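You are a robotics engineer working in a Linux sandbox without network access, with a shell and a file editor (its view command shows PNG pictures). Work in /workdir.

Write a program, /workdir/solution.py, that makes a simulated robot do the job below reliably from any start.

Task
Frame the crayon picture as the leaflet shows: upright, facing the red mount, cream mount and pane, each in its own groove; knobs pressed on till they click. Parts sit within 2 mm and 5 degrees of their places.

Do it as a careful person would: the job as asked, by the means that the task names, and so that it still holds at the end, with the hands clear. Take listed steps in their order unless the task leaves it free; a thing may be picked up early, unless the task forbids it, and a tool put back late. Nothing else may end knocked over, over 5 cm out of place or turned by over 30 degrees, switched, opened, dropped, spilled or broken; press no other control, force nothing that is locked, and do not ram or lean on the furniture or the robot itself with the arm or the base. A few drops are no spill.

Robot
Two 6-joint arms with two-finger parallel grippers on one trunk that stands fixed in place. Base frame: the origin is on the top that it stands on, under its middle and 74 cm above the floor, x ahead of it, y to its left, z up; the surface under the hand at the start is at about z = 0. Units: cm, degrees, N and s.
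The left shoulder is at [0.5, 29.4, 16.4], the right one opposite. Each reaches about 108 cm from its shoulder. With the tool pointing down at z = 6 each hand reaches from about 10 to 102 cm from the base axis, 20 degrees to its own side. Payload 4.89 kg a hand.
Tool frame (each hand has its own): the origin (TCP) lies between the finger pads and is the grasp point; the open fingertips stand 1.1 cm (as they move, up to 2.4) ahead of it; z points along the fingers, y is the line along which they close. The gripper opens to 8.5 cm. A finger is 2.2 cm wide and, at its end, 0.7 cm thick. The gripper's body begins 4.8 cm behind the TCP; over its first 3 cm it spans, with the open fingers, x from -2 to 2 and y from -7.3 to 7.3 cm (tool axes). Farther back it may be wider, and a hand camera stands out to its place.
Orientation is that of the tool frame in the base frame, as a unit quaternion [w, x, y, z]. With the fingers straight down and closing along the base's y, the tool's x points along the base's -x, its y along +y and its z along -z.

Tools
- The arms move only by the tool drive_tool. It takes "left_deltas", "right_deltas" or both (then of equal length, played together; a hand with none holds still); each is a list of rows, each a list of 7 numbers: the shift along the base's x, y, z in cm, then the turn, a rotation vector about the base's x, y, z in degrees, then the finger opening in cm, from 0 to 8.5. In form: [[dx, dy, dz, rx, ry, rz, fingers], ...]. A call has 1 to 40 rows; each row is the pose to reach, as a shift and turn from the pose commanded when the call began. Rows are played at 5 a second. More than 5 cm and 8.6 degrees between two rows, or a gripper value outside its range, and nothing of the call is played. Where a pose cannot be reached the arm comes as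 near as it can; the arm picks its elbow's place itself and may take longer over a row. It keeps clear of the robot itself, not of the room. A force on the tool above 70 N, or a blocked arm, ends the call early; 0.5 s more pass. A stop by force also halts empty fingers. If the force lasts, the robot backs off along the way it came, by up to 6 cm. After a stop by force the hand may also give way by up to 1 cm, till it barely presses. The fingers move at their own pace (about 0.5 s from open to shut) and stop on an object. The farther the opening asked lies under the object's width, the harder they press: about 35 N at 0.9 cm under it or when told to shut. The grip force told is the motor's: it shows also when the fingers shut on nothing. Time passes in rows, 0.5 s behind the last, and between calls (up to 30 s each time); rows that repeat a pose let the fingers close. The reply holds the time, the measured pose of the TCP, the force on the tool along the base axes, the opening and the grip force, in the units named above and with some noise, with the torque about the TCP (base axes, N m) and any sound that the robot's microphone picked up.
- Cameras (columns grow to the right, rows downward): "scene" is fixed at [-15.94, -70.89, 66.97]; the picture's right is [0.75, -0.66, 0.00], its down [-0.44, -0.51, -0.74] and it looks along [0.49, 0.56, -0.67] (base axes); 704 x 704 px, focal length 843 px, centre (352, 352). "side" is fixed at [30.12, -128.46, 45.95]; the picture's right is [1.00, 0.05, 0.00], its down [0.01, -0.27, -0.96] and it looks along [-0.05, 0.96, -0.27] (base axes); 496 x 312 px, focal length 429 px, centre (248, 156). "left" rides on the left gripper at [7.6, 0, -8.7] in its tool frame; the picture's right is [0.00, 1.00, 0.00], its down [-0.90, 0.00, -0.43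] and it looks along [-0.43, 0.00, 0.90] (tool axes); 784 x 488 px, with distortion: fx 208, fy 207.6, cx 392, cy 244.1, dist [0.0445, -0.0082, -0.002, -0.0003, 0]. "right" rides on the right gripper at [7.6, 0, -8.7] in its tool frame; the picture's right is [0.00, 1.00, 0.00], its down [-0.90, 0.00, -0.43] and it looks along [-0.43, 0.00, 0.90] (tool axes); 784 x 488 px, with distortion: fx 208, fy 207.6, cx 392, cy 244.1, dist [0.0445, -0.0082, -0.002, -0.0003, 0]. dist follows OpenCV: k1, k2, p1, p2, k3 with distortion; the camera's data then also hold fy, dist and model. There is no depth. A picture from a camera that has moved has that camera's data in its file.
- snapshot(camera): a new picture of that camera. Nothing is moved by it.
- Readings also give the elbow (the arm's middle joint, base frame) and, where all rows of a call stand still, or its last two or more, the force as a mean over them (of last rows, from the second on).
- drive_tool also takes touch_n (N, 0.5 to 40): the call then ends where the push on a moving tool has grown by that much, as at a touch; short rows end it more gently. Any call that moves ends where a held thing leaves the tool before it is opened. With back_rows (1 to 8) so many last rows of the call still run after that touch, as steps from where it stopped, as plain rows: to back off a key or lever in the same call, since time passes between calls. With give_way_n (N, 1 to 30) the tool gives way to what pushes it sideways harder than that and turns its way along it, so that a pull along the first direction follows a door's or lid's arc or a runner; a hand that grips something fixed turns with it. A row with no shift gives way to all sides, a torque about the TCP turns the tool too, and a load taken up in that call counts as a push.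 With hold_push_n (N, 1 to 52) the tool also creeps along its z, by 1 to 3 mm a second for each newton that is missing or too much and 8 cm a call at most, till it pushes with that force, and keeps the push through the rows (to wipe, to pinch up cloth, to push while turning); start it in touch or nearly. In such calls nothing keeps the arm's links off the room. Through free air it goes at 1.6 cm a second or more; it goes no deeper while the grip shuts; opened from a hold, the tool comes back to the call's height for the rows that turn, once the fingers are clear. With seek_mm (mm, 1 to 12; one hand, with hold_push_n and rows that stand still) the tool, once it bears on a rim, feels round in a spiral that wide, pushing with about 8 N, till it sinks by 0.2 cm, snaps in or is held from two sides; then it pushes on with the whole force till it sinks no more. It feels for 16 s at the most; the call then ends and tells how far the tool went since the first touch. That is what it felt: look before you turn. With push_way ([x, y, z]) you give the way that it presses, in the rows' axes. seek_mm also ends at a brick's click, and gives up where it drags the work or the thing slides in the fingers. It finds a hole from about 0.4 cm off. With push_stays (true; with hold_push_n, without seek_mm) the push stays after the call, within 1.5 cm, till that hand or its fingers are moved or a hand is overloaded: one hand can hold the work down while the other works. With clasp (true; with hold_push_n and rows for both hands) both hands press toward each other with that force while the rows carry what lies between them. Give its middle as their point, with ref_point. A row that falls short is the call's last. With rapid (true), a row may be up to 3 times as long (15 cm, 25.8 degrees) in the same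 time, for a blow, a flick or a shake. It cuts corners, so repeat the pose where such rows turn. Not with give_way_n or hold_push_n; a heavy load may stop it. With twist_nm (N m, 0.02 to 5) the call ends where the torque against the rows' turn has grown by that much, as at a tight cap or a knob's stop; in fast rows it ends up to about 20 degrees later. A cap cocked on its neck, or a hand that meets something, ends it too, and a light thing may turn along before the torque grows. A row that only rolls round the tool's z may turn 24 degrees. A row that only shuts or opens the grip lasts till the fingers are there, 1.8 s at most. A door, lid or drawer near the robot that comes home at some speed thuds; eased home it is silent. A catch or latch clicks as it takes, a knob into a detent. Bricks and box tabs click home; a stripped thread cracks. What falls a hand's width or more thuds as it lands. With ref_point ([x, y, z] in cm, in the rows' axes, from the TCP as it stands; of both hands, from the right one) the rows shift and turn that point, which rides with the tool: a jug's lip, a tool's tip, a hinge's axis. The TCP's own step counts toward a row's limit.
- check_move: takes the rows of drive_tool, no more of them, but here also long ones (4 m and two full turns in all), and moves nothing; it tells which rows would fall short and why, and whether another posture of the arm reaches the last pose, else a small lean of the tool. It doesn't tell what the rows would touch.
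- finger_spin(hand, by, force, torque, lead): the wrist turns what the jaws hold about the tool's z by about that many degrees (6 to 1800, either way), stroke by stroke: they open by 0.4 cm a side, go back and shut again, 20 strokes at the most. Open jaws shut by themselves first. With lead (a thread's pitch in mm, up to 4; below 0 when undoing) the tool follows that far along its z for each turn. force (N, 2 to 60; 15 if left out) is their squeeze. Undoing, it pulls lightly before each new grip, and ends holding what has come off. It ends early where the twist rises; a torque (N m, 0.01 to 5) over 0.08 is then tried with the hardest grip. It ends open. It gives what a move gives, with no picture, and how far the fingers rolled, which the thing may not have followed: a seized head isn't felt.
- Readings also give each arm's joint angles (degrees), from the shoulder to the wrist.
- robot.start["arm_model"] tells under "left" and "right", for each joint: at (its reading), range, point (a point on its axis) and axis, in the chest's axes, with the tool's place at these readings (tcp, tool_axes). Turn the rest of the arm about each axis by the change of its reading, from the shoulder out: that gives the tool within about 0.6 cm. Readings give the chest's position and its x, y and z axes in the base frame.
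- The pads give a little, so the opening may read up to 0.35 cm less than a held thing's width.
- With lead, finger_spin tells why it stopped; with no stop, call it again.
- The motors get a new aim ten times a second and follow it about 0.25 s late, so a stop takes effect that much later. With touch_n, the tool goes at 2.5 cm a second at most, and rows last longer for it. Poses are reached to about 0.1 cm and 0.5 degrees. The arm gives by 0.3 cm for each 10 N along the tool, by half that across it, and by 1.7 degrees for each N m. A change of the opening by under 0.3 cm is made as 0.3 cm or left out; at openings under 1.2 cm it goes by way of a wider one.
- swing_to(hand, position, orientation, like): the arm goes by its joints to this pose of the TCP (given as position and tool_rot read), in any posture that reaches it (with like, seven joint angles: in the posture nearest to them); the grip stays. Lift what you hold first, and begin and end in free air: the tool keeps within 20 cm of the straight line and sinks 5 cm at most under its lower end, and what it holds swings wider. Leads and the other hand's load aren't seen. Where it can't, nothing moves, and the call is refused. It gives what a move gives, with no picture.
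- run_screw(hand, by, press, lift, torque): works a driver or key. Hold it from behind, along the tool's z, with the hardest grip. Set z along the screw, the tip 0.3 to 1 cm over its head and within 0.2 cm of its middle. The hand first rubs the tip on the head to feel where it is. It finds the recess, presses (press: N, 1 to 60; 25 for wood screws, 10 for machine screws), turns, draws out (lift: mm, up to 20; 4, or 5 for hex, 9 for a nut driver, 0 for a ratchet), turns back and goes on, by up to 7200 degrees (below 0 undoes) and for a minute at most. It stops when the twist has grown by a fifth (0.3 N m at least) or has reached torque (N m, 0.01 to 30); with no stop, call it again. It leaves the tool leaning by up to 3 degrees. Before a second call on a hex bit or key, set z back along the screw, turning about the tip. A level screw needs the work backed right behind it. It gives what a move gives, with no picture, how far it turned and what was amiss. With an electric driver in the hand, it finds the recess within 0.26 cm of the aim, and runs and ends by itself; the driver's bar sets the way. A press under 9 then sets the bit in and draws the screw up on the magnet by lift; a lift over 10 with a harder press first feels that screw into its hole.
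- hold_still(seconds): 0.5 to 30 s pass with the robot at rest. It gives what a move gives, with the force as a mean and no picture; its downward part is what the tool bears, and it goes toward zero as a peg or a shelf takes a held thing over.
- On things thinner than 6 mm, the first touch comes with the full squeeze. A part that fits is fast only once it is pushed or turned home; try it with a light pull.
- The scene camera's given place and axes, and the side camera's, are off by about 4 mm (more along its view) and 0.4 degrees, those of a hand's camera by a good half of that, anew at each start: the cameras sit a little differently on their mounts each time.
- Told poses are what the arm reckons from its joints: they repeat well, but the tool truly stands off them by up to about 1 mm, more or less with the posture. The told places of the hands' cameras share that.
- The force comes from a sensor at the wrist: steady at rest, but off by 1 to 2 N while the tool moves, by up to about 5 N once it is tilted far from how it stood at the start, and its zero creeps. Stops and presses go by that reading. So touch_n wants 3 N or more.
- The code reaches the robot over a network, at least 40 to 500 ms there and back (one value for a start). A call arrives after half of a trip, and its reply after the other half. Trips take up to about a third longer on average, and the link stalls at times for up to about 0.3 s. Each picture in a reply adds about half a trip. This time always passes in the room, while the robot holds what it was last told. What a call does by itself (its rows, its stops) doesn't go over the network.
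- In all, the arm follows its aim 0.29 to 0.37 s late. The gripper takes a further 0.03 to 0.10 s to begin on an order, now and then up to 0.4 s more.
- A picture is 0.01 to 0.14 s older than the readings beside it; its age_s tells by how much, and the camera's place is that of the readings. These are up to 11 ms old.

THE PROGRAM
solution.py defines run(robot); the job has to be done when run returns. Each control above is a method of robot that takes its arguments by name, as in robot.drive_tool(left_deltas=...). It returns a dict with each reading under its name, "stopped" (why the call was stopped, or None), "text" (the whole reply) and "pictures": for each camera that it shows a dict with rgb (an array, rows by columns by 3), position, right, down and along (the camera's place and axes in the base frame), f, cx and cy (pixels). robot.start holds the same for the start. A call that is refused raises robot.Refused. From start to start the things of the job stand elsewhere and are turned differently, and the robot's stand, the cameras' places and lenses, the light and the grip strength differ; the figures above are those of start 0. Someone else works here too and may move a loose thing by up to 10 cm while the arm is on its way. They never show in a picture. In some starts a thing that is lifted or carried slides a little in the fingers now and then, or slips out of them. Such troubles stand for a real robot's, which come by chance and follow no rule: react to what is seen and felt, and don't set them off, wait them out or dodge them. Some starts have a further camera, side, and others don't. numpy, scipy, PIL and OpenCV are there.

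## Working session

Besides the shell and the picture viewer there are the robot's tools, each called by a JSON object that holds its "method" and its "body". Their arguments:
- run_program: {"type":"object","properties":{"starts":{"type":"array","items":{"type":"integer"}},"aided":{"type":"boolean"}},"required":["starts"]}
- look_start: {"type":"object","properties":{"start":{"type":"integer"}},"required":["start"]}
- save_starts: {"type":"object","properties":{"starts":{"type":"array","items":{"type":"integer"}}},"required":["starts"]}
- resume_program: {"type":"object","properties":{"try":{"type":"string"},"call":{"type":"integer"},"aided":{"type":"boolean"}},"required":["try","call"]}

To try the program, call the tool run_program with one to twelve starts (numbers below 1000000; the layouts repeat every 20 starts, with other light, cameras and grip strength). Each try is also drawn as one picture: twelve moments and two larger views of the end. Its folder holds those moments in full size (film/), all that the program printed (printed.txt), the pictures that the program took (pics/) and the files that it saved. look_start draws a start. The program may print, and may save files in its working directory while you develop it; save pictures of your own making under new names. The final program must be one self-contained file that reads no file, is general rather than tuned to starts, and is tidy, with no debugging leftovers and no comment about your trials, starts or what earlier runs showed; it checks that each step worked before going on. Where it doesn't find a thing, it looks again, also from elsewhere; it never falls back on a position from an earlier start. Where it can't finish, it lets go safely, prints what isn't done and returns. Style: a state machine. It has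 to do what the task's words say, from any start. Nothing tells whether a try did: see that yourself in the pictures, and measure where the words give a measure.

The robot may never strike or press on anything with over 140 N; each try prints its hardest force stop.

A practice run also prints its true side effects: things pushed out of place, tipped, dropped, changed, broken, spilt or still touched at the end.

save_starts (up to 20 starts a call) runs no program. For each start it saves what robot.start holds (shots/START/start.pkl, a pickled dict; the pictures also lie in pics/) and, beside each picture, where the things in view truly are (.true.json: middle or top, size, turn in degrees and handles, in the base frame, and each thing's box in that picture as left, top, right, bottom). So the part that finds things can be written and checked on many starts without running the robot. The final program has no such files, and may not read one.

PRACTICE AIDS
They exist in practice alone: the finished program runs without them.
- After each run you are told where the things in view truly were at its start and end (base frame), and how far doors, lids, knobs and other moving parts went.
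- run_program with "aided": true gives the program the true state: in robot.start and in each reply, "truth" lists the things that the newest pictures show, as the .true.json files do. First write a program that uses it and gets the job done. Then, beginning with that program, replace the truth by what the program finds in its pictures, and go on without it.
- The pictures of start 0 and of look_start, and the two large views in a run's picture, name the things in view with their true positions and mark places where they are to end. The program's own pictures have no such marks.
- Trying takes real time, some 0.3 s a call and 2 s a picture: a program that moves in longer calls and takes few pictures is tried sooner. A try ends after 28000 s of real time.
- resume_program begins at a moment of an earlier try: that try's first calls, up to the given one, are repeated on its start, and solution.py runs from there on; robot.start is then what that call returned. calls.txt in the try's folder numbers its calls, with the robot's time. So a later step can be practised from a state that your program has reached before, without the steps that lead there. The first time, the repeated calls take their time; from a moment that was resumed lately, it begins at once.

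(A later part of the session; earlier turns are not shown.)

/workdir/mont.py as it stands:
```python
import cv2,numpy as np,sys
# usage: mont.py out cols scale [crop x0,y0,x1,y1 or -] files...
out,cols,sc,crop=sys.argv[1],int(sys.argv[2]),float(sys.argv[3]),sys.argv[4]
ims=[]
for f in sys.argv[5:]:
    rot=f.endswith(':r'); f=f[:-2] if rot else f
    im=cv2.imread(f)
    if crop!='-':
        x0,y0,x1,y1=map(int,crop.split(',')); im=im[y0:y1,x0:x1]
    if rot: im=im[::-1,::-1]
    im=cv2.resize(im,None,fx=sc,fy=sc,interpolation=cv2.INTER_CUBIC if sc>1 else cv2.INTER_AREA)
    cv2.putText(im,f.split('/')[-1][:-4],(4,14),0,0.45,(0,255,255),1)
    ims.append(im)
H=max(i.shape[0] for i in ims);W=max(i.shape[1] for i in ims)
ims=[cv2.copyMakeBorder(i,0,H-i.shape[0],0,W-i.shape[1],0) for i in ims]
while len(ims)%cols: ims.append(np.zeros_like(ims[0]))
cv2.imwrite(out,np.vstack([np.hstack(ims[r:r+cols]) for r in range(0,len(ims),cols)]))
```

```bash
cd /workdir && head -c 4500 runs/003_start20/printed.txt; ls runs/003_start20 runs/003_start20/pics | tr '\n' ' '
```

```text
[{'name': 'slate frame foot', 'centre': [29.9, -5.3, 1.3], 'size': [25.0, 11.0, 2.6], 'yaw': -180.0, 'tilt': 0, 'foot_top_z': [0.0, 2.6]}]
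check right [23.1, -36.3, 4] {'stopped': None, 'text': "right hand would fall short: row 1 (row 1: the arm would meet the robot's body; short by 7.8 cm and 0.0 degrees; no clear posture reaches the last pose from here; it does with the tool turned by [-21.0, 21.0, 0.0] degrees about the base axes)", 'right hand would fall short': "row 1 (row 1: the arm would meet the robot's body; short by 7.8 cm and 0.0 degrees; no clear posture reaches the last pose from here; it does with the tool turned by [-21.0, 21.0, 0.0] degrees about the base axes)", 'pictures': {}} 1.032480239868164
check right [23.1, -36.3, 4] {'stopped': None, 'text': "right hand would fall short: row 1 (row 1: the arm would meet the robot's body; short by 7.8 cm and 26.0 degrees; no clear posture reaches the last pose from here; it does with the tool turned by [-12.0, 9.0, 0.0] degrees about the base axes)", 'right hand would fall short': "row 1 (row 1: the arm would meet the robot's body; short by 7.8 cm and 26.0 degrees; no clear posture reaches the last pose from here; it does with the tool turned by [-12.0, 9.0, 0.0] degrees about the base axes)", 'pictures': {}} 0.29042863845825195
check right [23.1, -36.3, 4] {'stopped': None, 'text': 'every row is in reach', 'every row is in reach': '', 'pictures': {}} 0.21901822090148926
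check right [30, -36.3, 4] {'stopped': None, 'text': 'every row is in reach', 'every row is in reach': '', 'pictures': {}} 0.23544645309448242
0 right [35.05, -35.01, 21.33] cmd err [-0.056 -0.068  0.03 ] [ 0.085 -0.077 -0.085] mount [ 7.58  0.07 -8.77] [-0.43  -0.001  0.903] [-0.     1.     0.001]
1 right [35.16, -35.98, 19.29] cmd err [-0.046 -0.038 -0.01 ] [ 0.247 -0.068 -0.085] mount [ 7.563  0.089 -8.802] [-0.428 -0.     0.904] [-0.001  1.     0.   ]
2 right [43.42, -42.24, 12.3] cmd err [-0.088 -0.034  0.   ] [ 0.12  -0.108  0.188] mount [ 7.655  0.024 -8.776] [-0.43  -0.001  0.903] [0.    1.    0.001]
3 right [41.56, -42.38, 12.28] cmd err [ 0.002  0.026 -0.02 ] [ 0.126 -0.223  0.188] mount [ 7.629  0.012 -8.801] [-0.429 -0.001  0.903] [0.    1.    0.001]
4 right [35.66, -40.95, 20.19] cmd err [-0.033  0.063 -0.04 ] [ 0.187  0.061 -0.162] mount [ 7.497  0.093 -8.762] [-0.43   0.001  0.903] [ 0.002  1.    -0.   ]
5 right [34.6, -5.28, 13.31] cmd err [0.   0.02 0.01] [ 0.115  0.115 -0.115] mount [ 7.647 -0.008 -8.745] [-0.431 -0.001  0.902] [0.    1.    0.002]
6 right [29.94, 2.25, 13.27] cmd err [-0.06 -0.05 -0.03] [-0.081  0.081 -0.162] mount [ 7.593  0.061 -8.779] [-0.43   0.     0.903] [0.001 1.    0.   ]
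7 right [33.75, -11.91, 13.28] cmd err [-0.05  -0.028 -0.02 ] [-0.141  0.214 -0.101] mount [ 7.599 -0.098 -8.762] [-0.432  0.001  0.902] [ 0.001  1.    -0.   ]
8 right [34.11, -5.25, 11.26] cmd err [-0.056  0.05   0.035] [-0.093  0.036  0.133] mount [ 7.666 -0.028 -8.732] [-0.431 -0.002  0.903] [-0.002  1.     0.001]
9 right [37.52, -0.77, 13.64] cmd err [-0.08  -0.022  0.044] [-0.182  0.084  0.242] mount [ 7.642  0.024 -8.764] [-0.431 -0.002  0.903] [-0.001  1.     0.002]
10 right [43.59, -5.32, 5.34] cmd err [-0.01 -0.02  0.04] [0.    0.229 0.   ] mount [ 7.665  0.04  -8.719] [-0.431 -0.002  0.902] [-0.001  1.     0.002]
11 right [46.2, -5.35, 5.28] cmd err [ 0.   -0.05 -0.02] [ 0.     0.344 -0.115] mount [ 7.683  0.015 -8.774] [-0.433 -0.001  0.901] [0.001 1.    0.002]
12 right [38.55, 2.34, 5.24] cmd err [-0.05  0.04 -0.06] [ 0.081  0.081 -0.081] mount [ 7.608  0.072 -8.781] [-0.429 -0.001  0.903] [-0.002  1.     0.   ]
13 right [28.58, -5.26, 5.29] cmd err [-0.02  0.04 -0.01] [ 0.    -0.344 -0.115] mount [ 7.627  0.005 -8.786] [-0.43  -0.001  0.903] [0.001 1.    0.001]
14 right [28.58, -5.26, 6.26] cmd err [-0.02  0.04 -0.04] [ 0.    -0.344  0.   ] mount [ 7.667  0.01  -8.796] [-0.43  -0.002  0.903] [-0.001  1.     0.002]
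6.0 0.1
15 right [28.56, -5.27, 7.32] cmd err [-0.04  0.03  0.02] [ 0.    -0.344  0.   ] mount [ 7.657  0.01  -8.776] [-0.43  -0.002  0.903] [-0.001  1.     0.002]
4.0 0.1
16 right [28.56, -5.29, 8.27] cmd err [-0.04  0.01 -0.03] [ 0.    -0.344  0.   ] mount [ 7.637  0.    -8.806] [-0.43  -0.002  0.903] [-0.001  1.     0.002]
3.6 0.1
17 right [28.52, -5.29, 9.29] cmd err [-0.08  0.01 -0.01] [ 0.    -0.344  0.   ] mount [ 7.627 -0.01  -8.776] [-0.43  -0.002  0.903] [-0.001  1.     0.002]
2.04 0.1
18 right [28.52, -5.3, 10.29] cmd err [-0.08  0.   -0.01] [ 0.    runs/003_start20: calls.txt film film.png log.pkl pics printed.txt solution.py  runs/003_start20/pics: 000_left.json 000_left.png 000_right.json 000_right.png 000_scene.json 000_scene.png 000_side.json 000_side.png 009_right.json 009_right.png 012_right.json 012_right.png 016_right.json 016_right.png 018_right.json 018_right.png 023_right.json 023_right.png 029_right.json 029_right.png 032_right.json 032_right.png 034_right.json 034_right.png 037_right.json 037_right.png 039_right.json 039_right.png 042_right.json 042_right.png 044_right.json 044_right.png 046_right.json 046_right.png 049_right.json 049_right.png 053_right.json 053_right.png 056_right.json 056_right.png 060_right.json 060_right.png 063_right.json 063_right.png 067_right.json 067_right.png 070_right.json 070_right.png 072_scene.json 072_scene.png 
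```

```bash
cd /workdir && P=runs/003_start20/pics; python3 mont.py tmp/a.png 2 3 270,60,530,300 $P/016_right.png $P/018_right.png $P/012_right.png $P/023_right.png;  python3 mont.py tmp/b.png 3 1.5 200,30,580,400 $P/042_right.png $P/044_right.png $P/046_right.png $P/060_right.png $P/063_right.png $P/070_right.png
```

```text
(no output)
```

View /workdir/tmp/a.png

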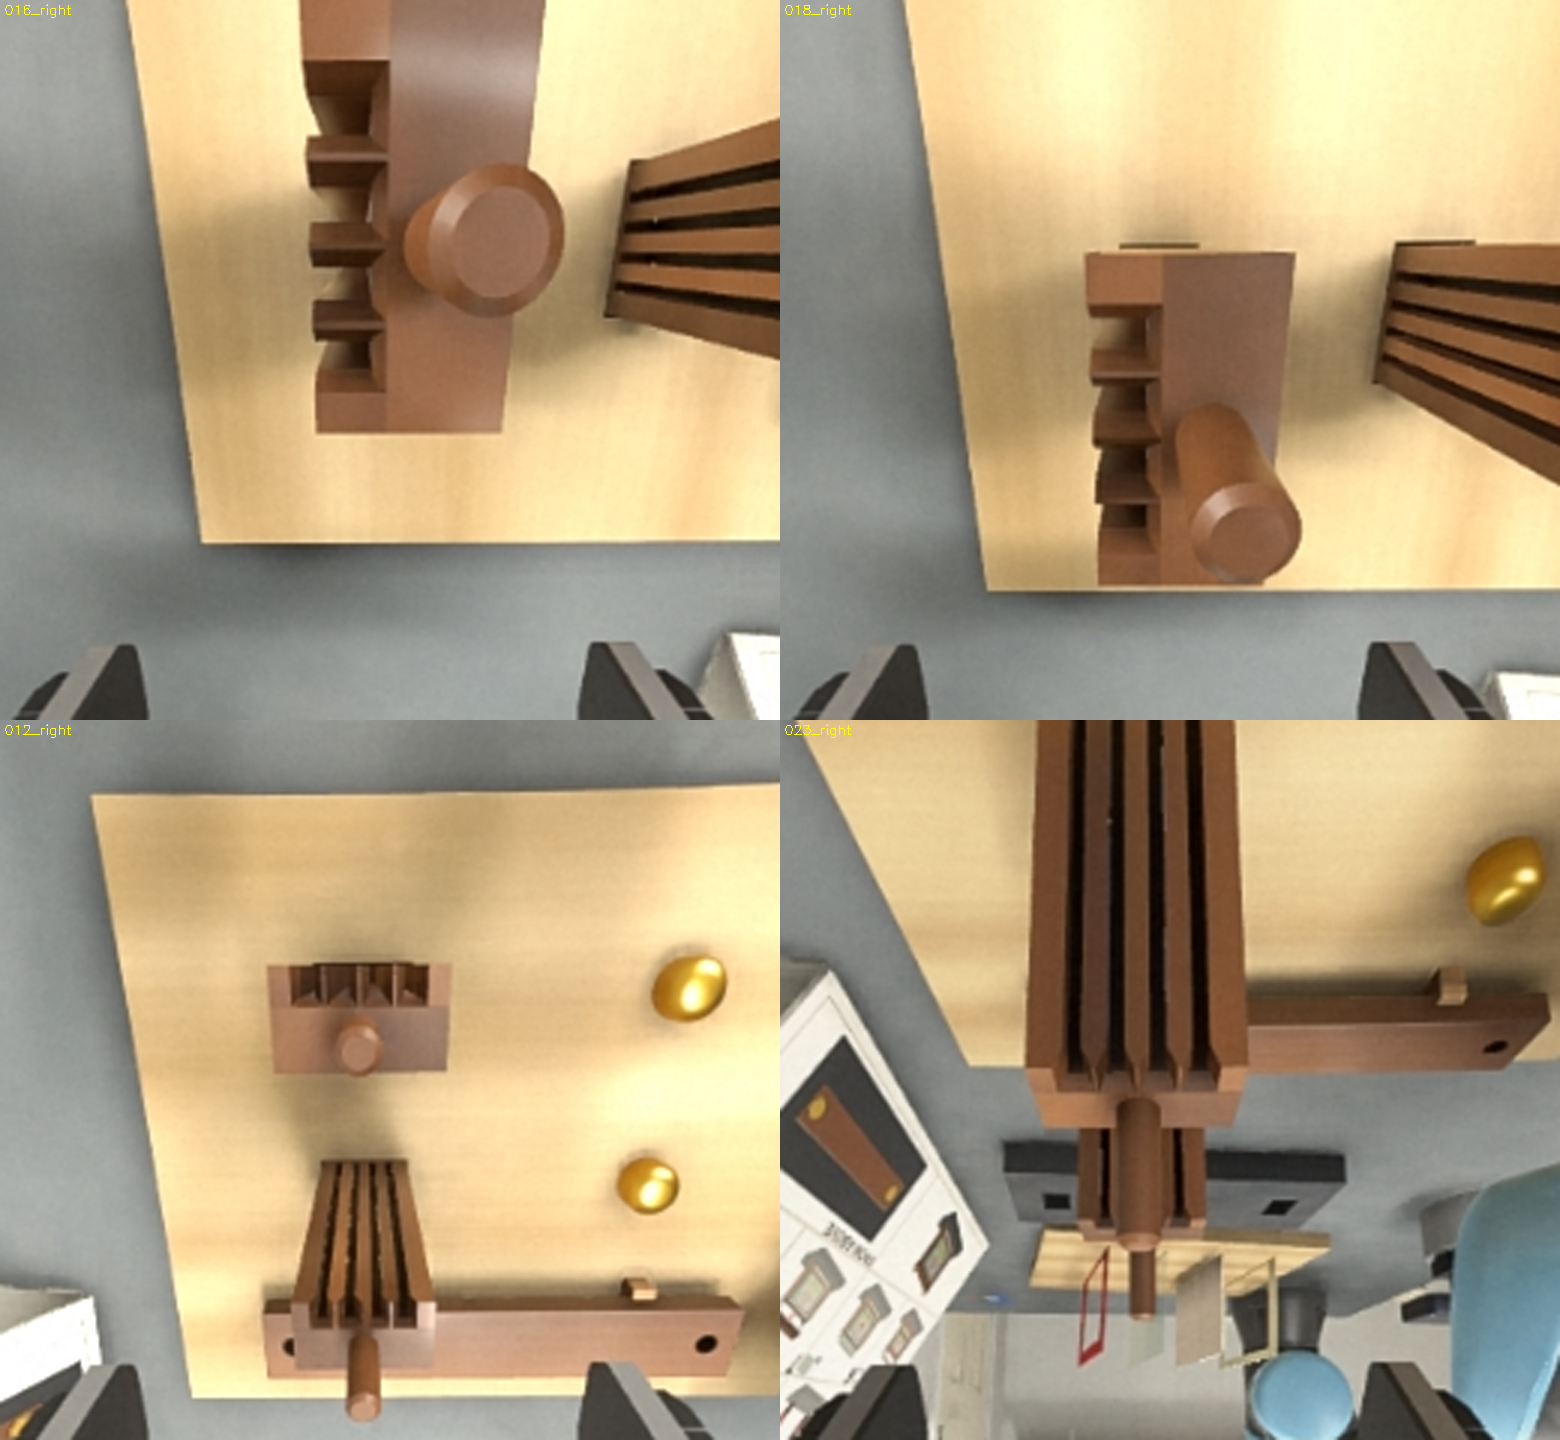

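View /workdir/tmp/b.png

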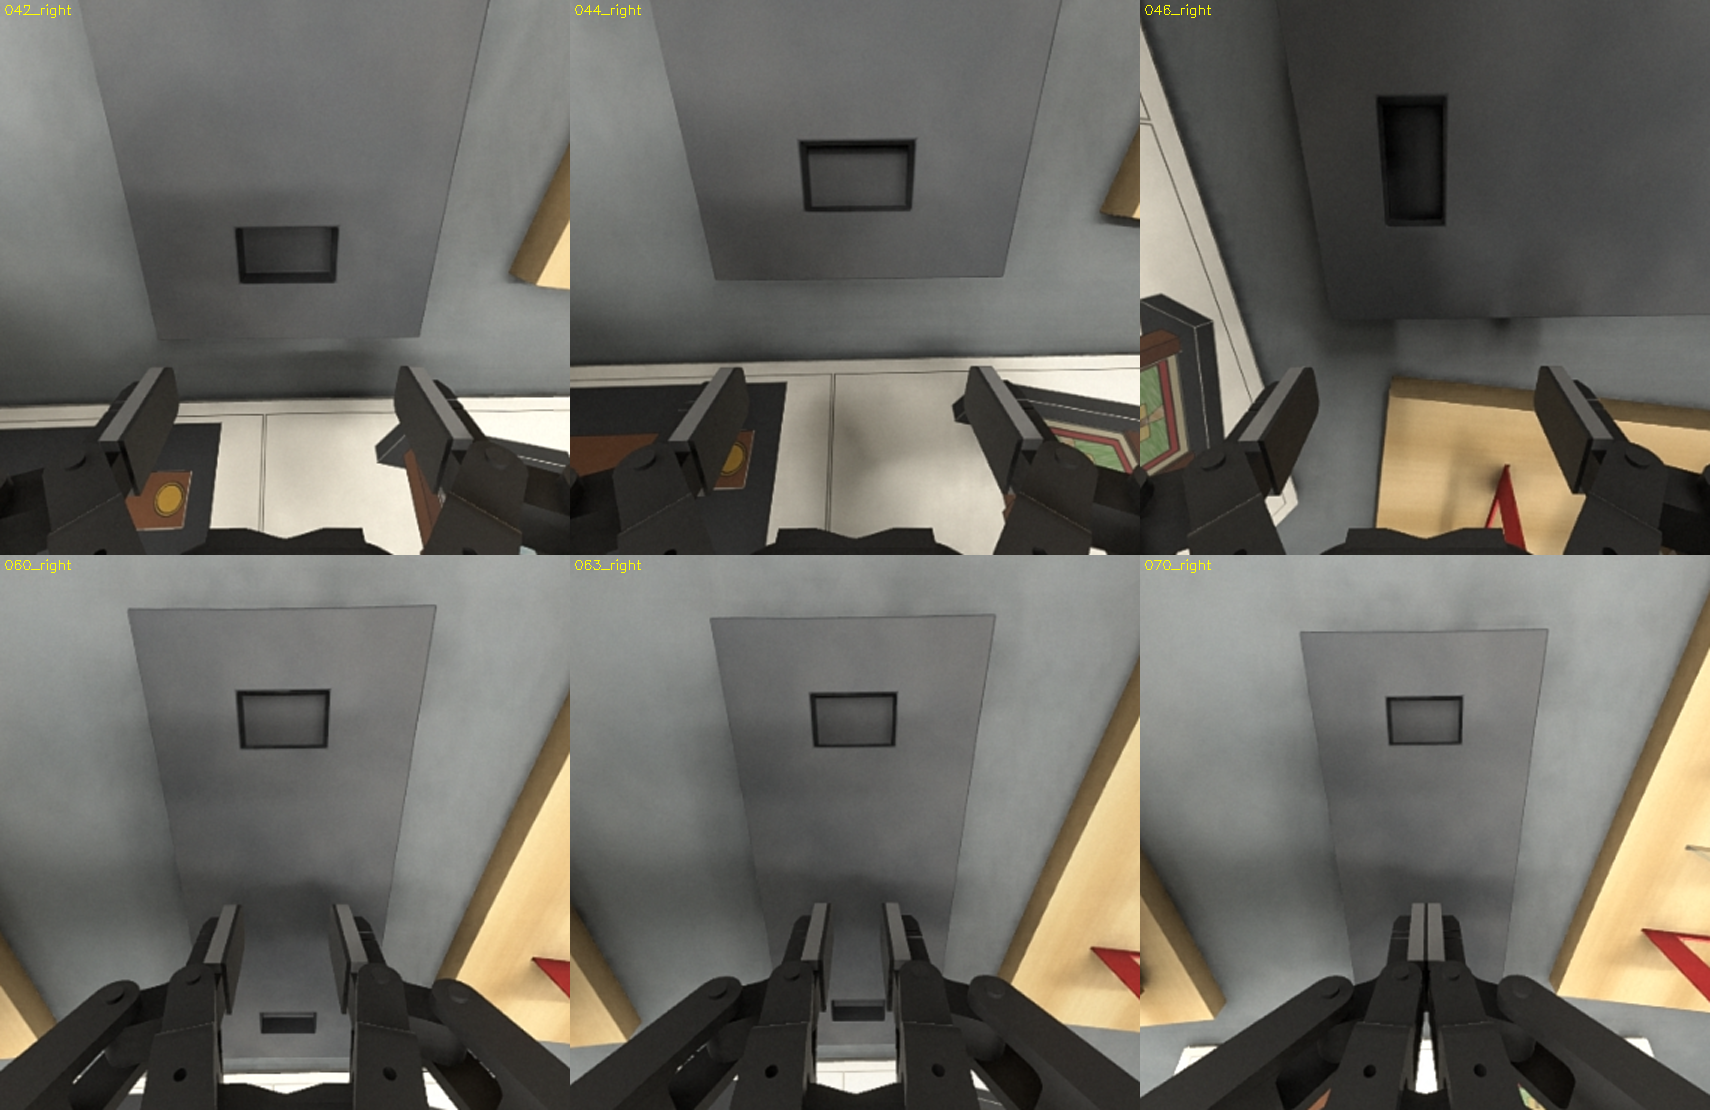

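```bash
cd /workdir && python3 mont.py tmp/a.png 3 1.2 - shots/{1,2,4,7,8,13}/pics/000_side.png; cat > solution.py <<'EOF'
import numpy as np, cv2, pickle, time
from scipy.spatial.transform import Rotation as R
np.set_printoptions(precision=3,suppress=True,linewidth=200)
def quat2R(q): return R.from_quat([q[1],q[2],q[3],q[0]])
def tool(yaw, pitch=0, roll=0):
    return R.from_euler('z',yaw,degrees=True)*R.from_euler('y',pitch,degrees=True)*R.from_euler('x',roll,degrees=True)*R.from_quat([0,1,0,0])
LOG=[]
class A:
    def __init__(s, robot):
        s.r=robot; s.last=robot.start
        s.p={h:np.array(robot.start[h+'_position'],float) for h in('left','right')}
        s.R={h:quat2R(robot.start[h+'_tool_rot']) for h in('left','right')}
    def move(s,h,p,Rt,g=8.5,**kw):
        d=np.array(p,float)-s.p[h]; rv=(Rt*s.R[h].inv()).as_rotvec(degrees=True)
        n=int(max(1,np.ceil(np.linalg.norm(d)/4),np.ceil(np.linalg.norm(rv)/8)))
        rows=[list(d*(i+1)/n)+list(rv*(i+1)/n)+[g] for i in range(n)]
        out=s.r.drive_tool(**{h+'_deltas':rows+rows[-1:]},**kw)
        s.p[h]=np.array(p,float); s.R[h]=Rt; s.last=out
        if np.linalg.norm(np.array(out[h+'_position'])-p)>0.4:
            print('SHORT',h,p,out[h+'_position'],out['text'][:300])
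            s.p[h]=np.array(out[h+'_position'],float); s.R[h]=quat2R(out[h+'_tool_rot'])
        return out
    def check(s,h,poses,g=1.5):
        rows=[list(np.array(p,float)-s.p[h])+list((Rt*s.R[h].inv()).as_rotvec(degrees=True))+[g] for p,Rt in poses]
        o=s.r.check_move(**{h+'_deltas':rows})
        LOG.append((h,[(p,Rt.as_quat()) for p,Rt in poses],o['text'],{k:s.last[k] for k in s.last if 'joint' in k or 'position' in k or 'tool_rot' in k}))
        return o['text']
def short(t):
    if t.startswith('every'): return 'ok'
    i=t.find('(row'); return t[i+5:i+70].split(';')[0].replace('the arm would meet','')[:24]
def run(robot):
    a=A(robot)
    a.move('right',[45,-50,35],tool(0),1.5)
    a.move('left',[40,25,32],tool(0),1.5)
    P=[(17.1,20.6),(18.1,33),(18.8,38.1),(22.6,44.3),(25.9,43.9),(24.9,38.1),(28.6,42.9),(32,44.3)]
    print('LEFT sheets')
    for p in P:
        print(p,[(y,t,short(a.check('left',[((p[0]+8,p[1]-8,32),tool(y,t)),((*p,18),tool(y,t)),((*p,14),tool(y,t))]))) for y,t in [(-90,0),(90,0),(90,20),(90,-20),(90,40),(90,-40),(-90,20),(-90,-20)]])
    a.move('left',[45,75,35],tool(0),1.5)
    a.move('right',[40,0,32],tool(0),1.5)
    print('RIGHT sheets')
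    for p in P:
        print(p,[(y,t,short(a.check('right',[((p[0],p[1]-8,28),tool(y,t)),((*p,18),tool(y,t)),((*p,14),tool(y,t))]))) for y,t in [(-90,0),(90,0),(90,15),(90,-15),(90,-30)]])
    a.move('right',[35,-35,28],tool(0),3.5)
    print('RIGHT knobs')
    for p in [(23.1,-36.3),(23.9,-43.8),(22.6,-23.5),(23.3,-31),(27,-42.6),(28.2,-39.8),(29.6,-43.7)]:
        print(p,[(y,t,short(a.check('right',[((p[0]+3,p[1],15),tool(y,t)),((*p,4.3),tool(y,t))],3.5))) for y,t in [(0,0),(-90,0),(90,0),(0,10),(0,20),(30,10),(30,20),(-30,20),(-120,-10),(-120,-20)]])
    pickle.dump(LOG,open('log.pkl','wb'))
EOF
```

```text
(no output)
```

View /workdir/tmp/a.png

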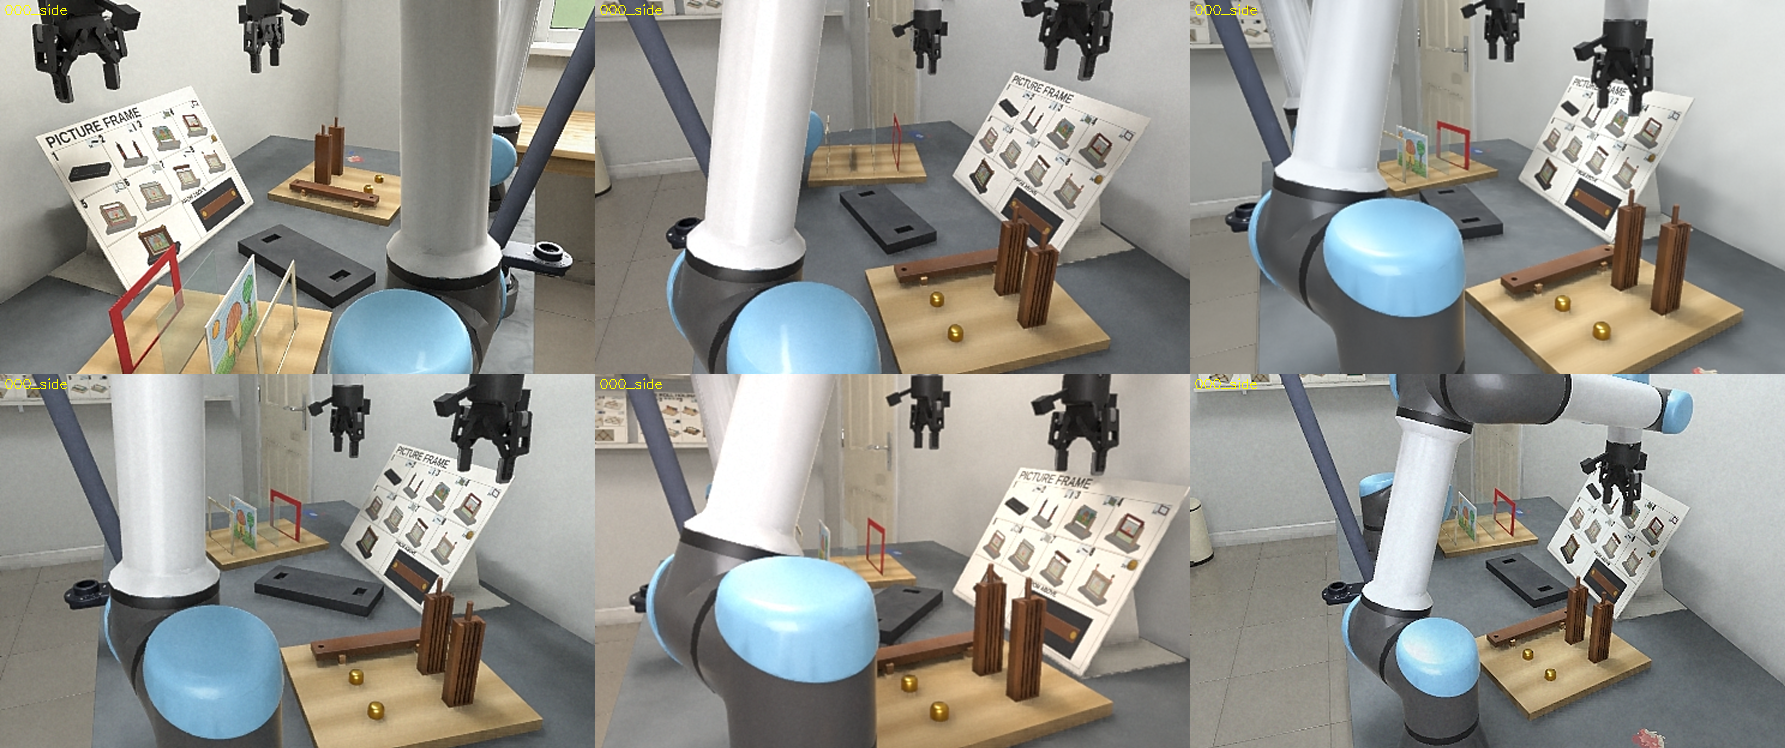

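{"method": "run_program", "body": {"starts": [0], "aided": true}}

```text
start 0: the program ran to its end; ended at 45 s after 179 calls; force stops 0; side effects: frame mount cream is still touched; picture: runs/004_start0/film.png
truly, at the start (base frame, cm): slate frame foot middle [29.9, -5.3, 1.3], turned -180.0 degrees; grooved frame post middle [35.1, -35.0, 8.8], turned -84.0 degrees; grooved frame post middle [35.9, -42.5, 8.8], turned -84.0 degrees; frame top rail middle [28.3, -28.7, 3.3], turned 6.0 degrees; mounted crayon picture middle [23.2, 19.8, 6.7], turned -98.0 degrees; red window mount middle [35.6, 18.1, 6.6], turned -98.0 degrees; cream window mount middle [17.1, 20.6, 6.6], turned -98.0 degrees; acrylic pane middle [29.4, 19.0, 6.6], turned -98.0 degrees; brass frame knob middle [23.1, -36.3, 2.7], turned -84.0 degrees; brass frame knob middle [23.9, -43.8, 2.7], turned -84.0 degrees; picture frame leaflet middle [57.1, -6.3, 13.3], turned -89.0 degrees; frame parts board middle [29.2, -36.7, 1.6], turned -84.0 degrees; sheet board middle [27.3, 19.2, 0.9], turned -98.0 degrees
truly, at the end (base frame, cm): slate frame foot middle [29.9, -5.3, 1.3], turned -180.0 degrees; grooved frame post middle [35.1, -35.0, 8.8], turned -84.0 degrees; grooved frame post middle [35.9, -42.5, 8.8], turned -84.0 degrees; frame top rail middle [28.3, -28.7, 3.3], turned 6.0 degrees; mounted crayon picture middle [27.0, 22.2, 6.6], turned -108.0 degrees; red window mount middle [38.8, 18.4, 6.6], turned -108.0 degrees; cream window mount middle [21.2, 24.0, 6.6], turned -108.0 degrees; acrylic pane middle [32.9, 20.3, 6.6], turned -108.0 degrees; brass frame knob middle [23.1, -36.3, 2.7], turned -84.0 degrees; brass frame knob middle [23.9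, -43.8, 2.7], turned -84.0 degrees; frame parts board middle [29.2, -36.7, 1.6], turned -84.0 degrees; picture frame leaflet middle [57.1, -6.3, 13.3], turned -89.0 degrees
ther arm'), (90, 0, '1:  the other arm'), (90, 15, '1:  the other arm'), (90, -15, '1:  the other arm'), (90, -30, '1:  the other arm')]
(25.9, 43.9) [(-90, 0, '1:  the other arm'), (90, 0, '1:  the other arm'), (90, 15, '1:  the other arm'), (90, -15, '1:  the other arm'), (90, -30, '1:  the other arm')]
(24.9, 38.1) [(-90, 0, '1:  the other arm'), (90, 0, '1:  the other arm'), (90, 15, '1:  the other arm'), (90, -15, '1:  the other arm'), (90, -30, '1:  the other arm')]
(28.6, 42.9) [(-90, 0, '1:  the other arm'), (90, 0, '1:  the other arm'), (90, 15, '1:  the other arm'), (90, -15, '1:  the other arm'), (90, -30, '2:  the other arm')]
(32, 44.3) [(-90, 0, '1:  the other arm'), (90, 0, '1:  the other arm'), (90, 15, '1:  the other arm'), (90, -15, 'ok'), (90, -30, 'ok')]
RIGHT knobs
(23.1, -36.3) [(0, 0, "2:  the robot's body"), (-90, 0, "2:  the robot's body"), (90, 0, "2:  the robot's body"), (0, 10, "2:  the robot's body"), (0, 20, 'ok'), (30, 10, "2:  the robot's body"), (30, 20, 'ok'), (-30, 20, "2:  the robot's body"), (-120, -10, "2:  the robot's body"), (-120, -20, 'ok')]
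(23.9, -43.8) [(0, 0, "2:  the robot's body"), (-90, 0, "2:  the robot's body"), (90, 0, "2:  the robot's body"), (0, 10, "2:  the robot's body"), (0, 20, 'ok'), (30, 10, "2:  the robot's body"), (30, 20, 'ok'), (-30, 20, 'ok'), (-120, -10, "2:  the robot's body"), (-120, -20, "2:  the robot's body")]
(22.6, -23.5) [(0, 0, 'ok'), (-90, 0, 'ok'), (90, 0, 'ok'), (0, 10, 'ok'), (0, 20, 'ok'), (30, 10, 'ok'), (30, 20, 'ok'), (-30, 20, 'ok'), (-120, -10, 'ok'), (-120, -20, 'ok')]
(23.3, -31) [(0, 0, "2:  the robot's body"), (-90, 0, "2:  the robot's body"), (90, 0, "2:  the robot's body"), (0, 10, "2:  the robot's body"), (0, 20, 'ok'), (30, 10, 'ok'), (30, 20, 'ok'), (-30, 20, "2:  the robot's body"), (-120, -10, 'ok'), (-120, -20, 'ok')]
(27, -42.6) [(0, 0, "2:  the robot's body"), (-90, 0, "2:  the robot's body"), (90, 0, "2:  the robot's body"), (0, 10, 'ok'), (0, 20, 'ok'), (30, 10, 'ok'), (30, 20, 'ok'), (-30, 20, 'ok'), (-120, -10, "2:  the robot's body"), (-120, -20, 'ok')]
(28.2, -39.8) [(0, 0, "2:  the robot's body"), (-90, 0, "2:  the robot's body"), (90, 0, "2:  the robot's body"), (0, 10, 'ok'), (0, 20, 'ok'), (30, 10, 'ok'), (30, 20, 'ok'), (-30, 20, 'ok'), (-120, -10, 'ok'), (-120, -20, 'ok')]
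(29.6, -43.7) [(0, 0, 'ok'), (-90, 0, 'ok'), (90, 0, 'ok'), (0, 10, 'ok'), (0, 20, 'ok'), (30, 10, 'ok'), (30, 20, 'ok'), (-30, 20, 'ok'), (-120, -10, 'ok'), (-120, -20, 'ok')]
```

```bash
cd /workdir && head -9 runs/004_start0/printed.txt | sed "s/the robot's body/B/g; s/  */ /g" | cut -c1-330; ls runs/004_start0/film; python3 mont.py tmp/a.png 1 0.6 - runs/004_start0/film.png
```

```text
LEFT sheets
(17.1, 20.6) [(-90, 0, 'ok'), (90, 0, 'ok'), (90, 20, "3: B"), (90, -20, 'ok'), (90, 40, "2: B"), (90, -40, 'ok'), (-90, 20, 'ok'), (-90, -20, "3: B")]
(18.1, 33) [(-90, 0, "2: B"), (90, 0, "2: B"), (90, 20, "2: B"), (90, -20, 'ok'), (90, 40, "2: B"), (90, -40, 'ok'), (-90, 20, 'ok'), (-90, -20, "2: B")]
(18.8, 38.1) [(-90, 0, "2: B"), (90, 0, "2: B"), (90, 20, "2: B"), (90, -20, "3: B"), (90, 40, "2: B"), (90, -40, 'ok'), (-90, 20, "3: B"), (-90, -20, "2: B")]
(22.6, 44.3) [(-90, 0, "2: B"), (90, 0, "2: B"), (90, 20, "2: B"), (90, -20, 'ok'), (90, 40, "2: B"), (90, -40, 'ok'), (-90, 20, 'ok'), (-90, -20, "2: B")]
(25.9, 43.9) [(-90, 0, "2: B"), (90, 0, "2: B"), (90, 20, "2: B"), (90, -20, 'ok'), (90, 40, "2: B"), (90, -40, 'ok'), (-90, 20, 'ok'), (-90, -20, "2: B")]
(24.9, 38.1) [(-90, 0, 'ok'), (90, 0, 'ok'), (90, 20, "2: B"), (90, -20, 'ok'), (90, 40, "2: B"), (90, -40, 'ok'), (-90, 20, 'ok'), (-90, -20, "2: B")]
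(28.6, 42.9) [(-90, 0, 'ok'), (90, 0, 'ok'), (90, 20, 'ok'), (90, -20, 'ok'), (90, 40, 'ok'), (90, -40, 'ok'), (-90, 20, 'ok'), (-90, -20, 'ok')]
(32, 44.3) [(-90, 0, 'ok'), (90, 0, 'ok'), (90, 20, 'ok'), (90, -20, 'ok'), (90, 40, 'ok'), (90, -40, 'ok'), (-90, 20, 'ok'), (-90, -20, 'ok')]
00_0s.png
01_5s.png
02_10s.png
03_10s.png
04_15s.png
05_23s.png
06_28s.png
07_33s.png
08_38s.png
09_38s.png
10_44s.png
11_45s.png
```

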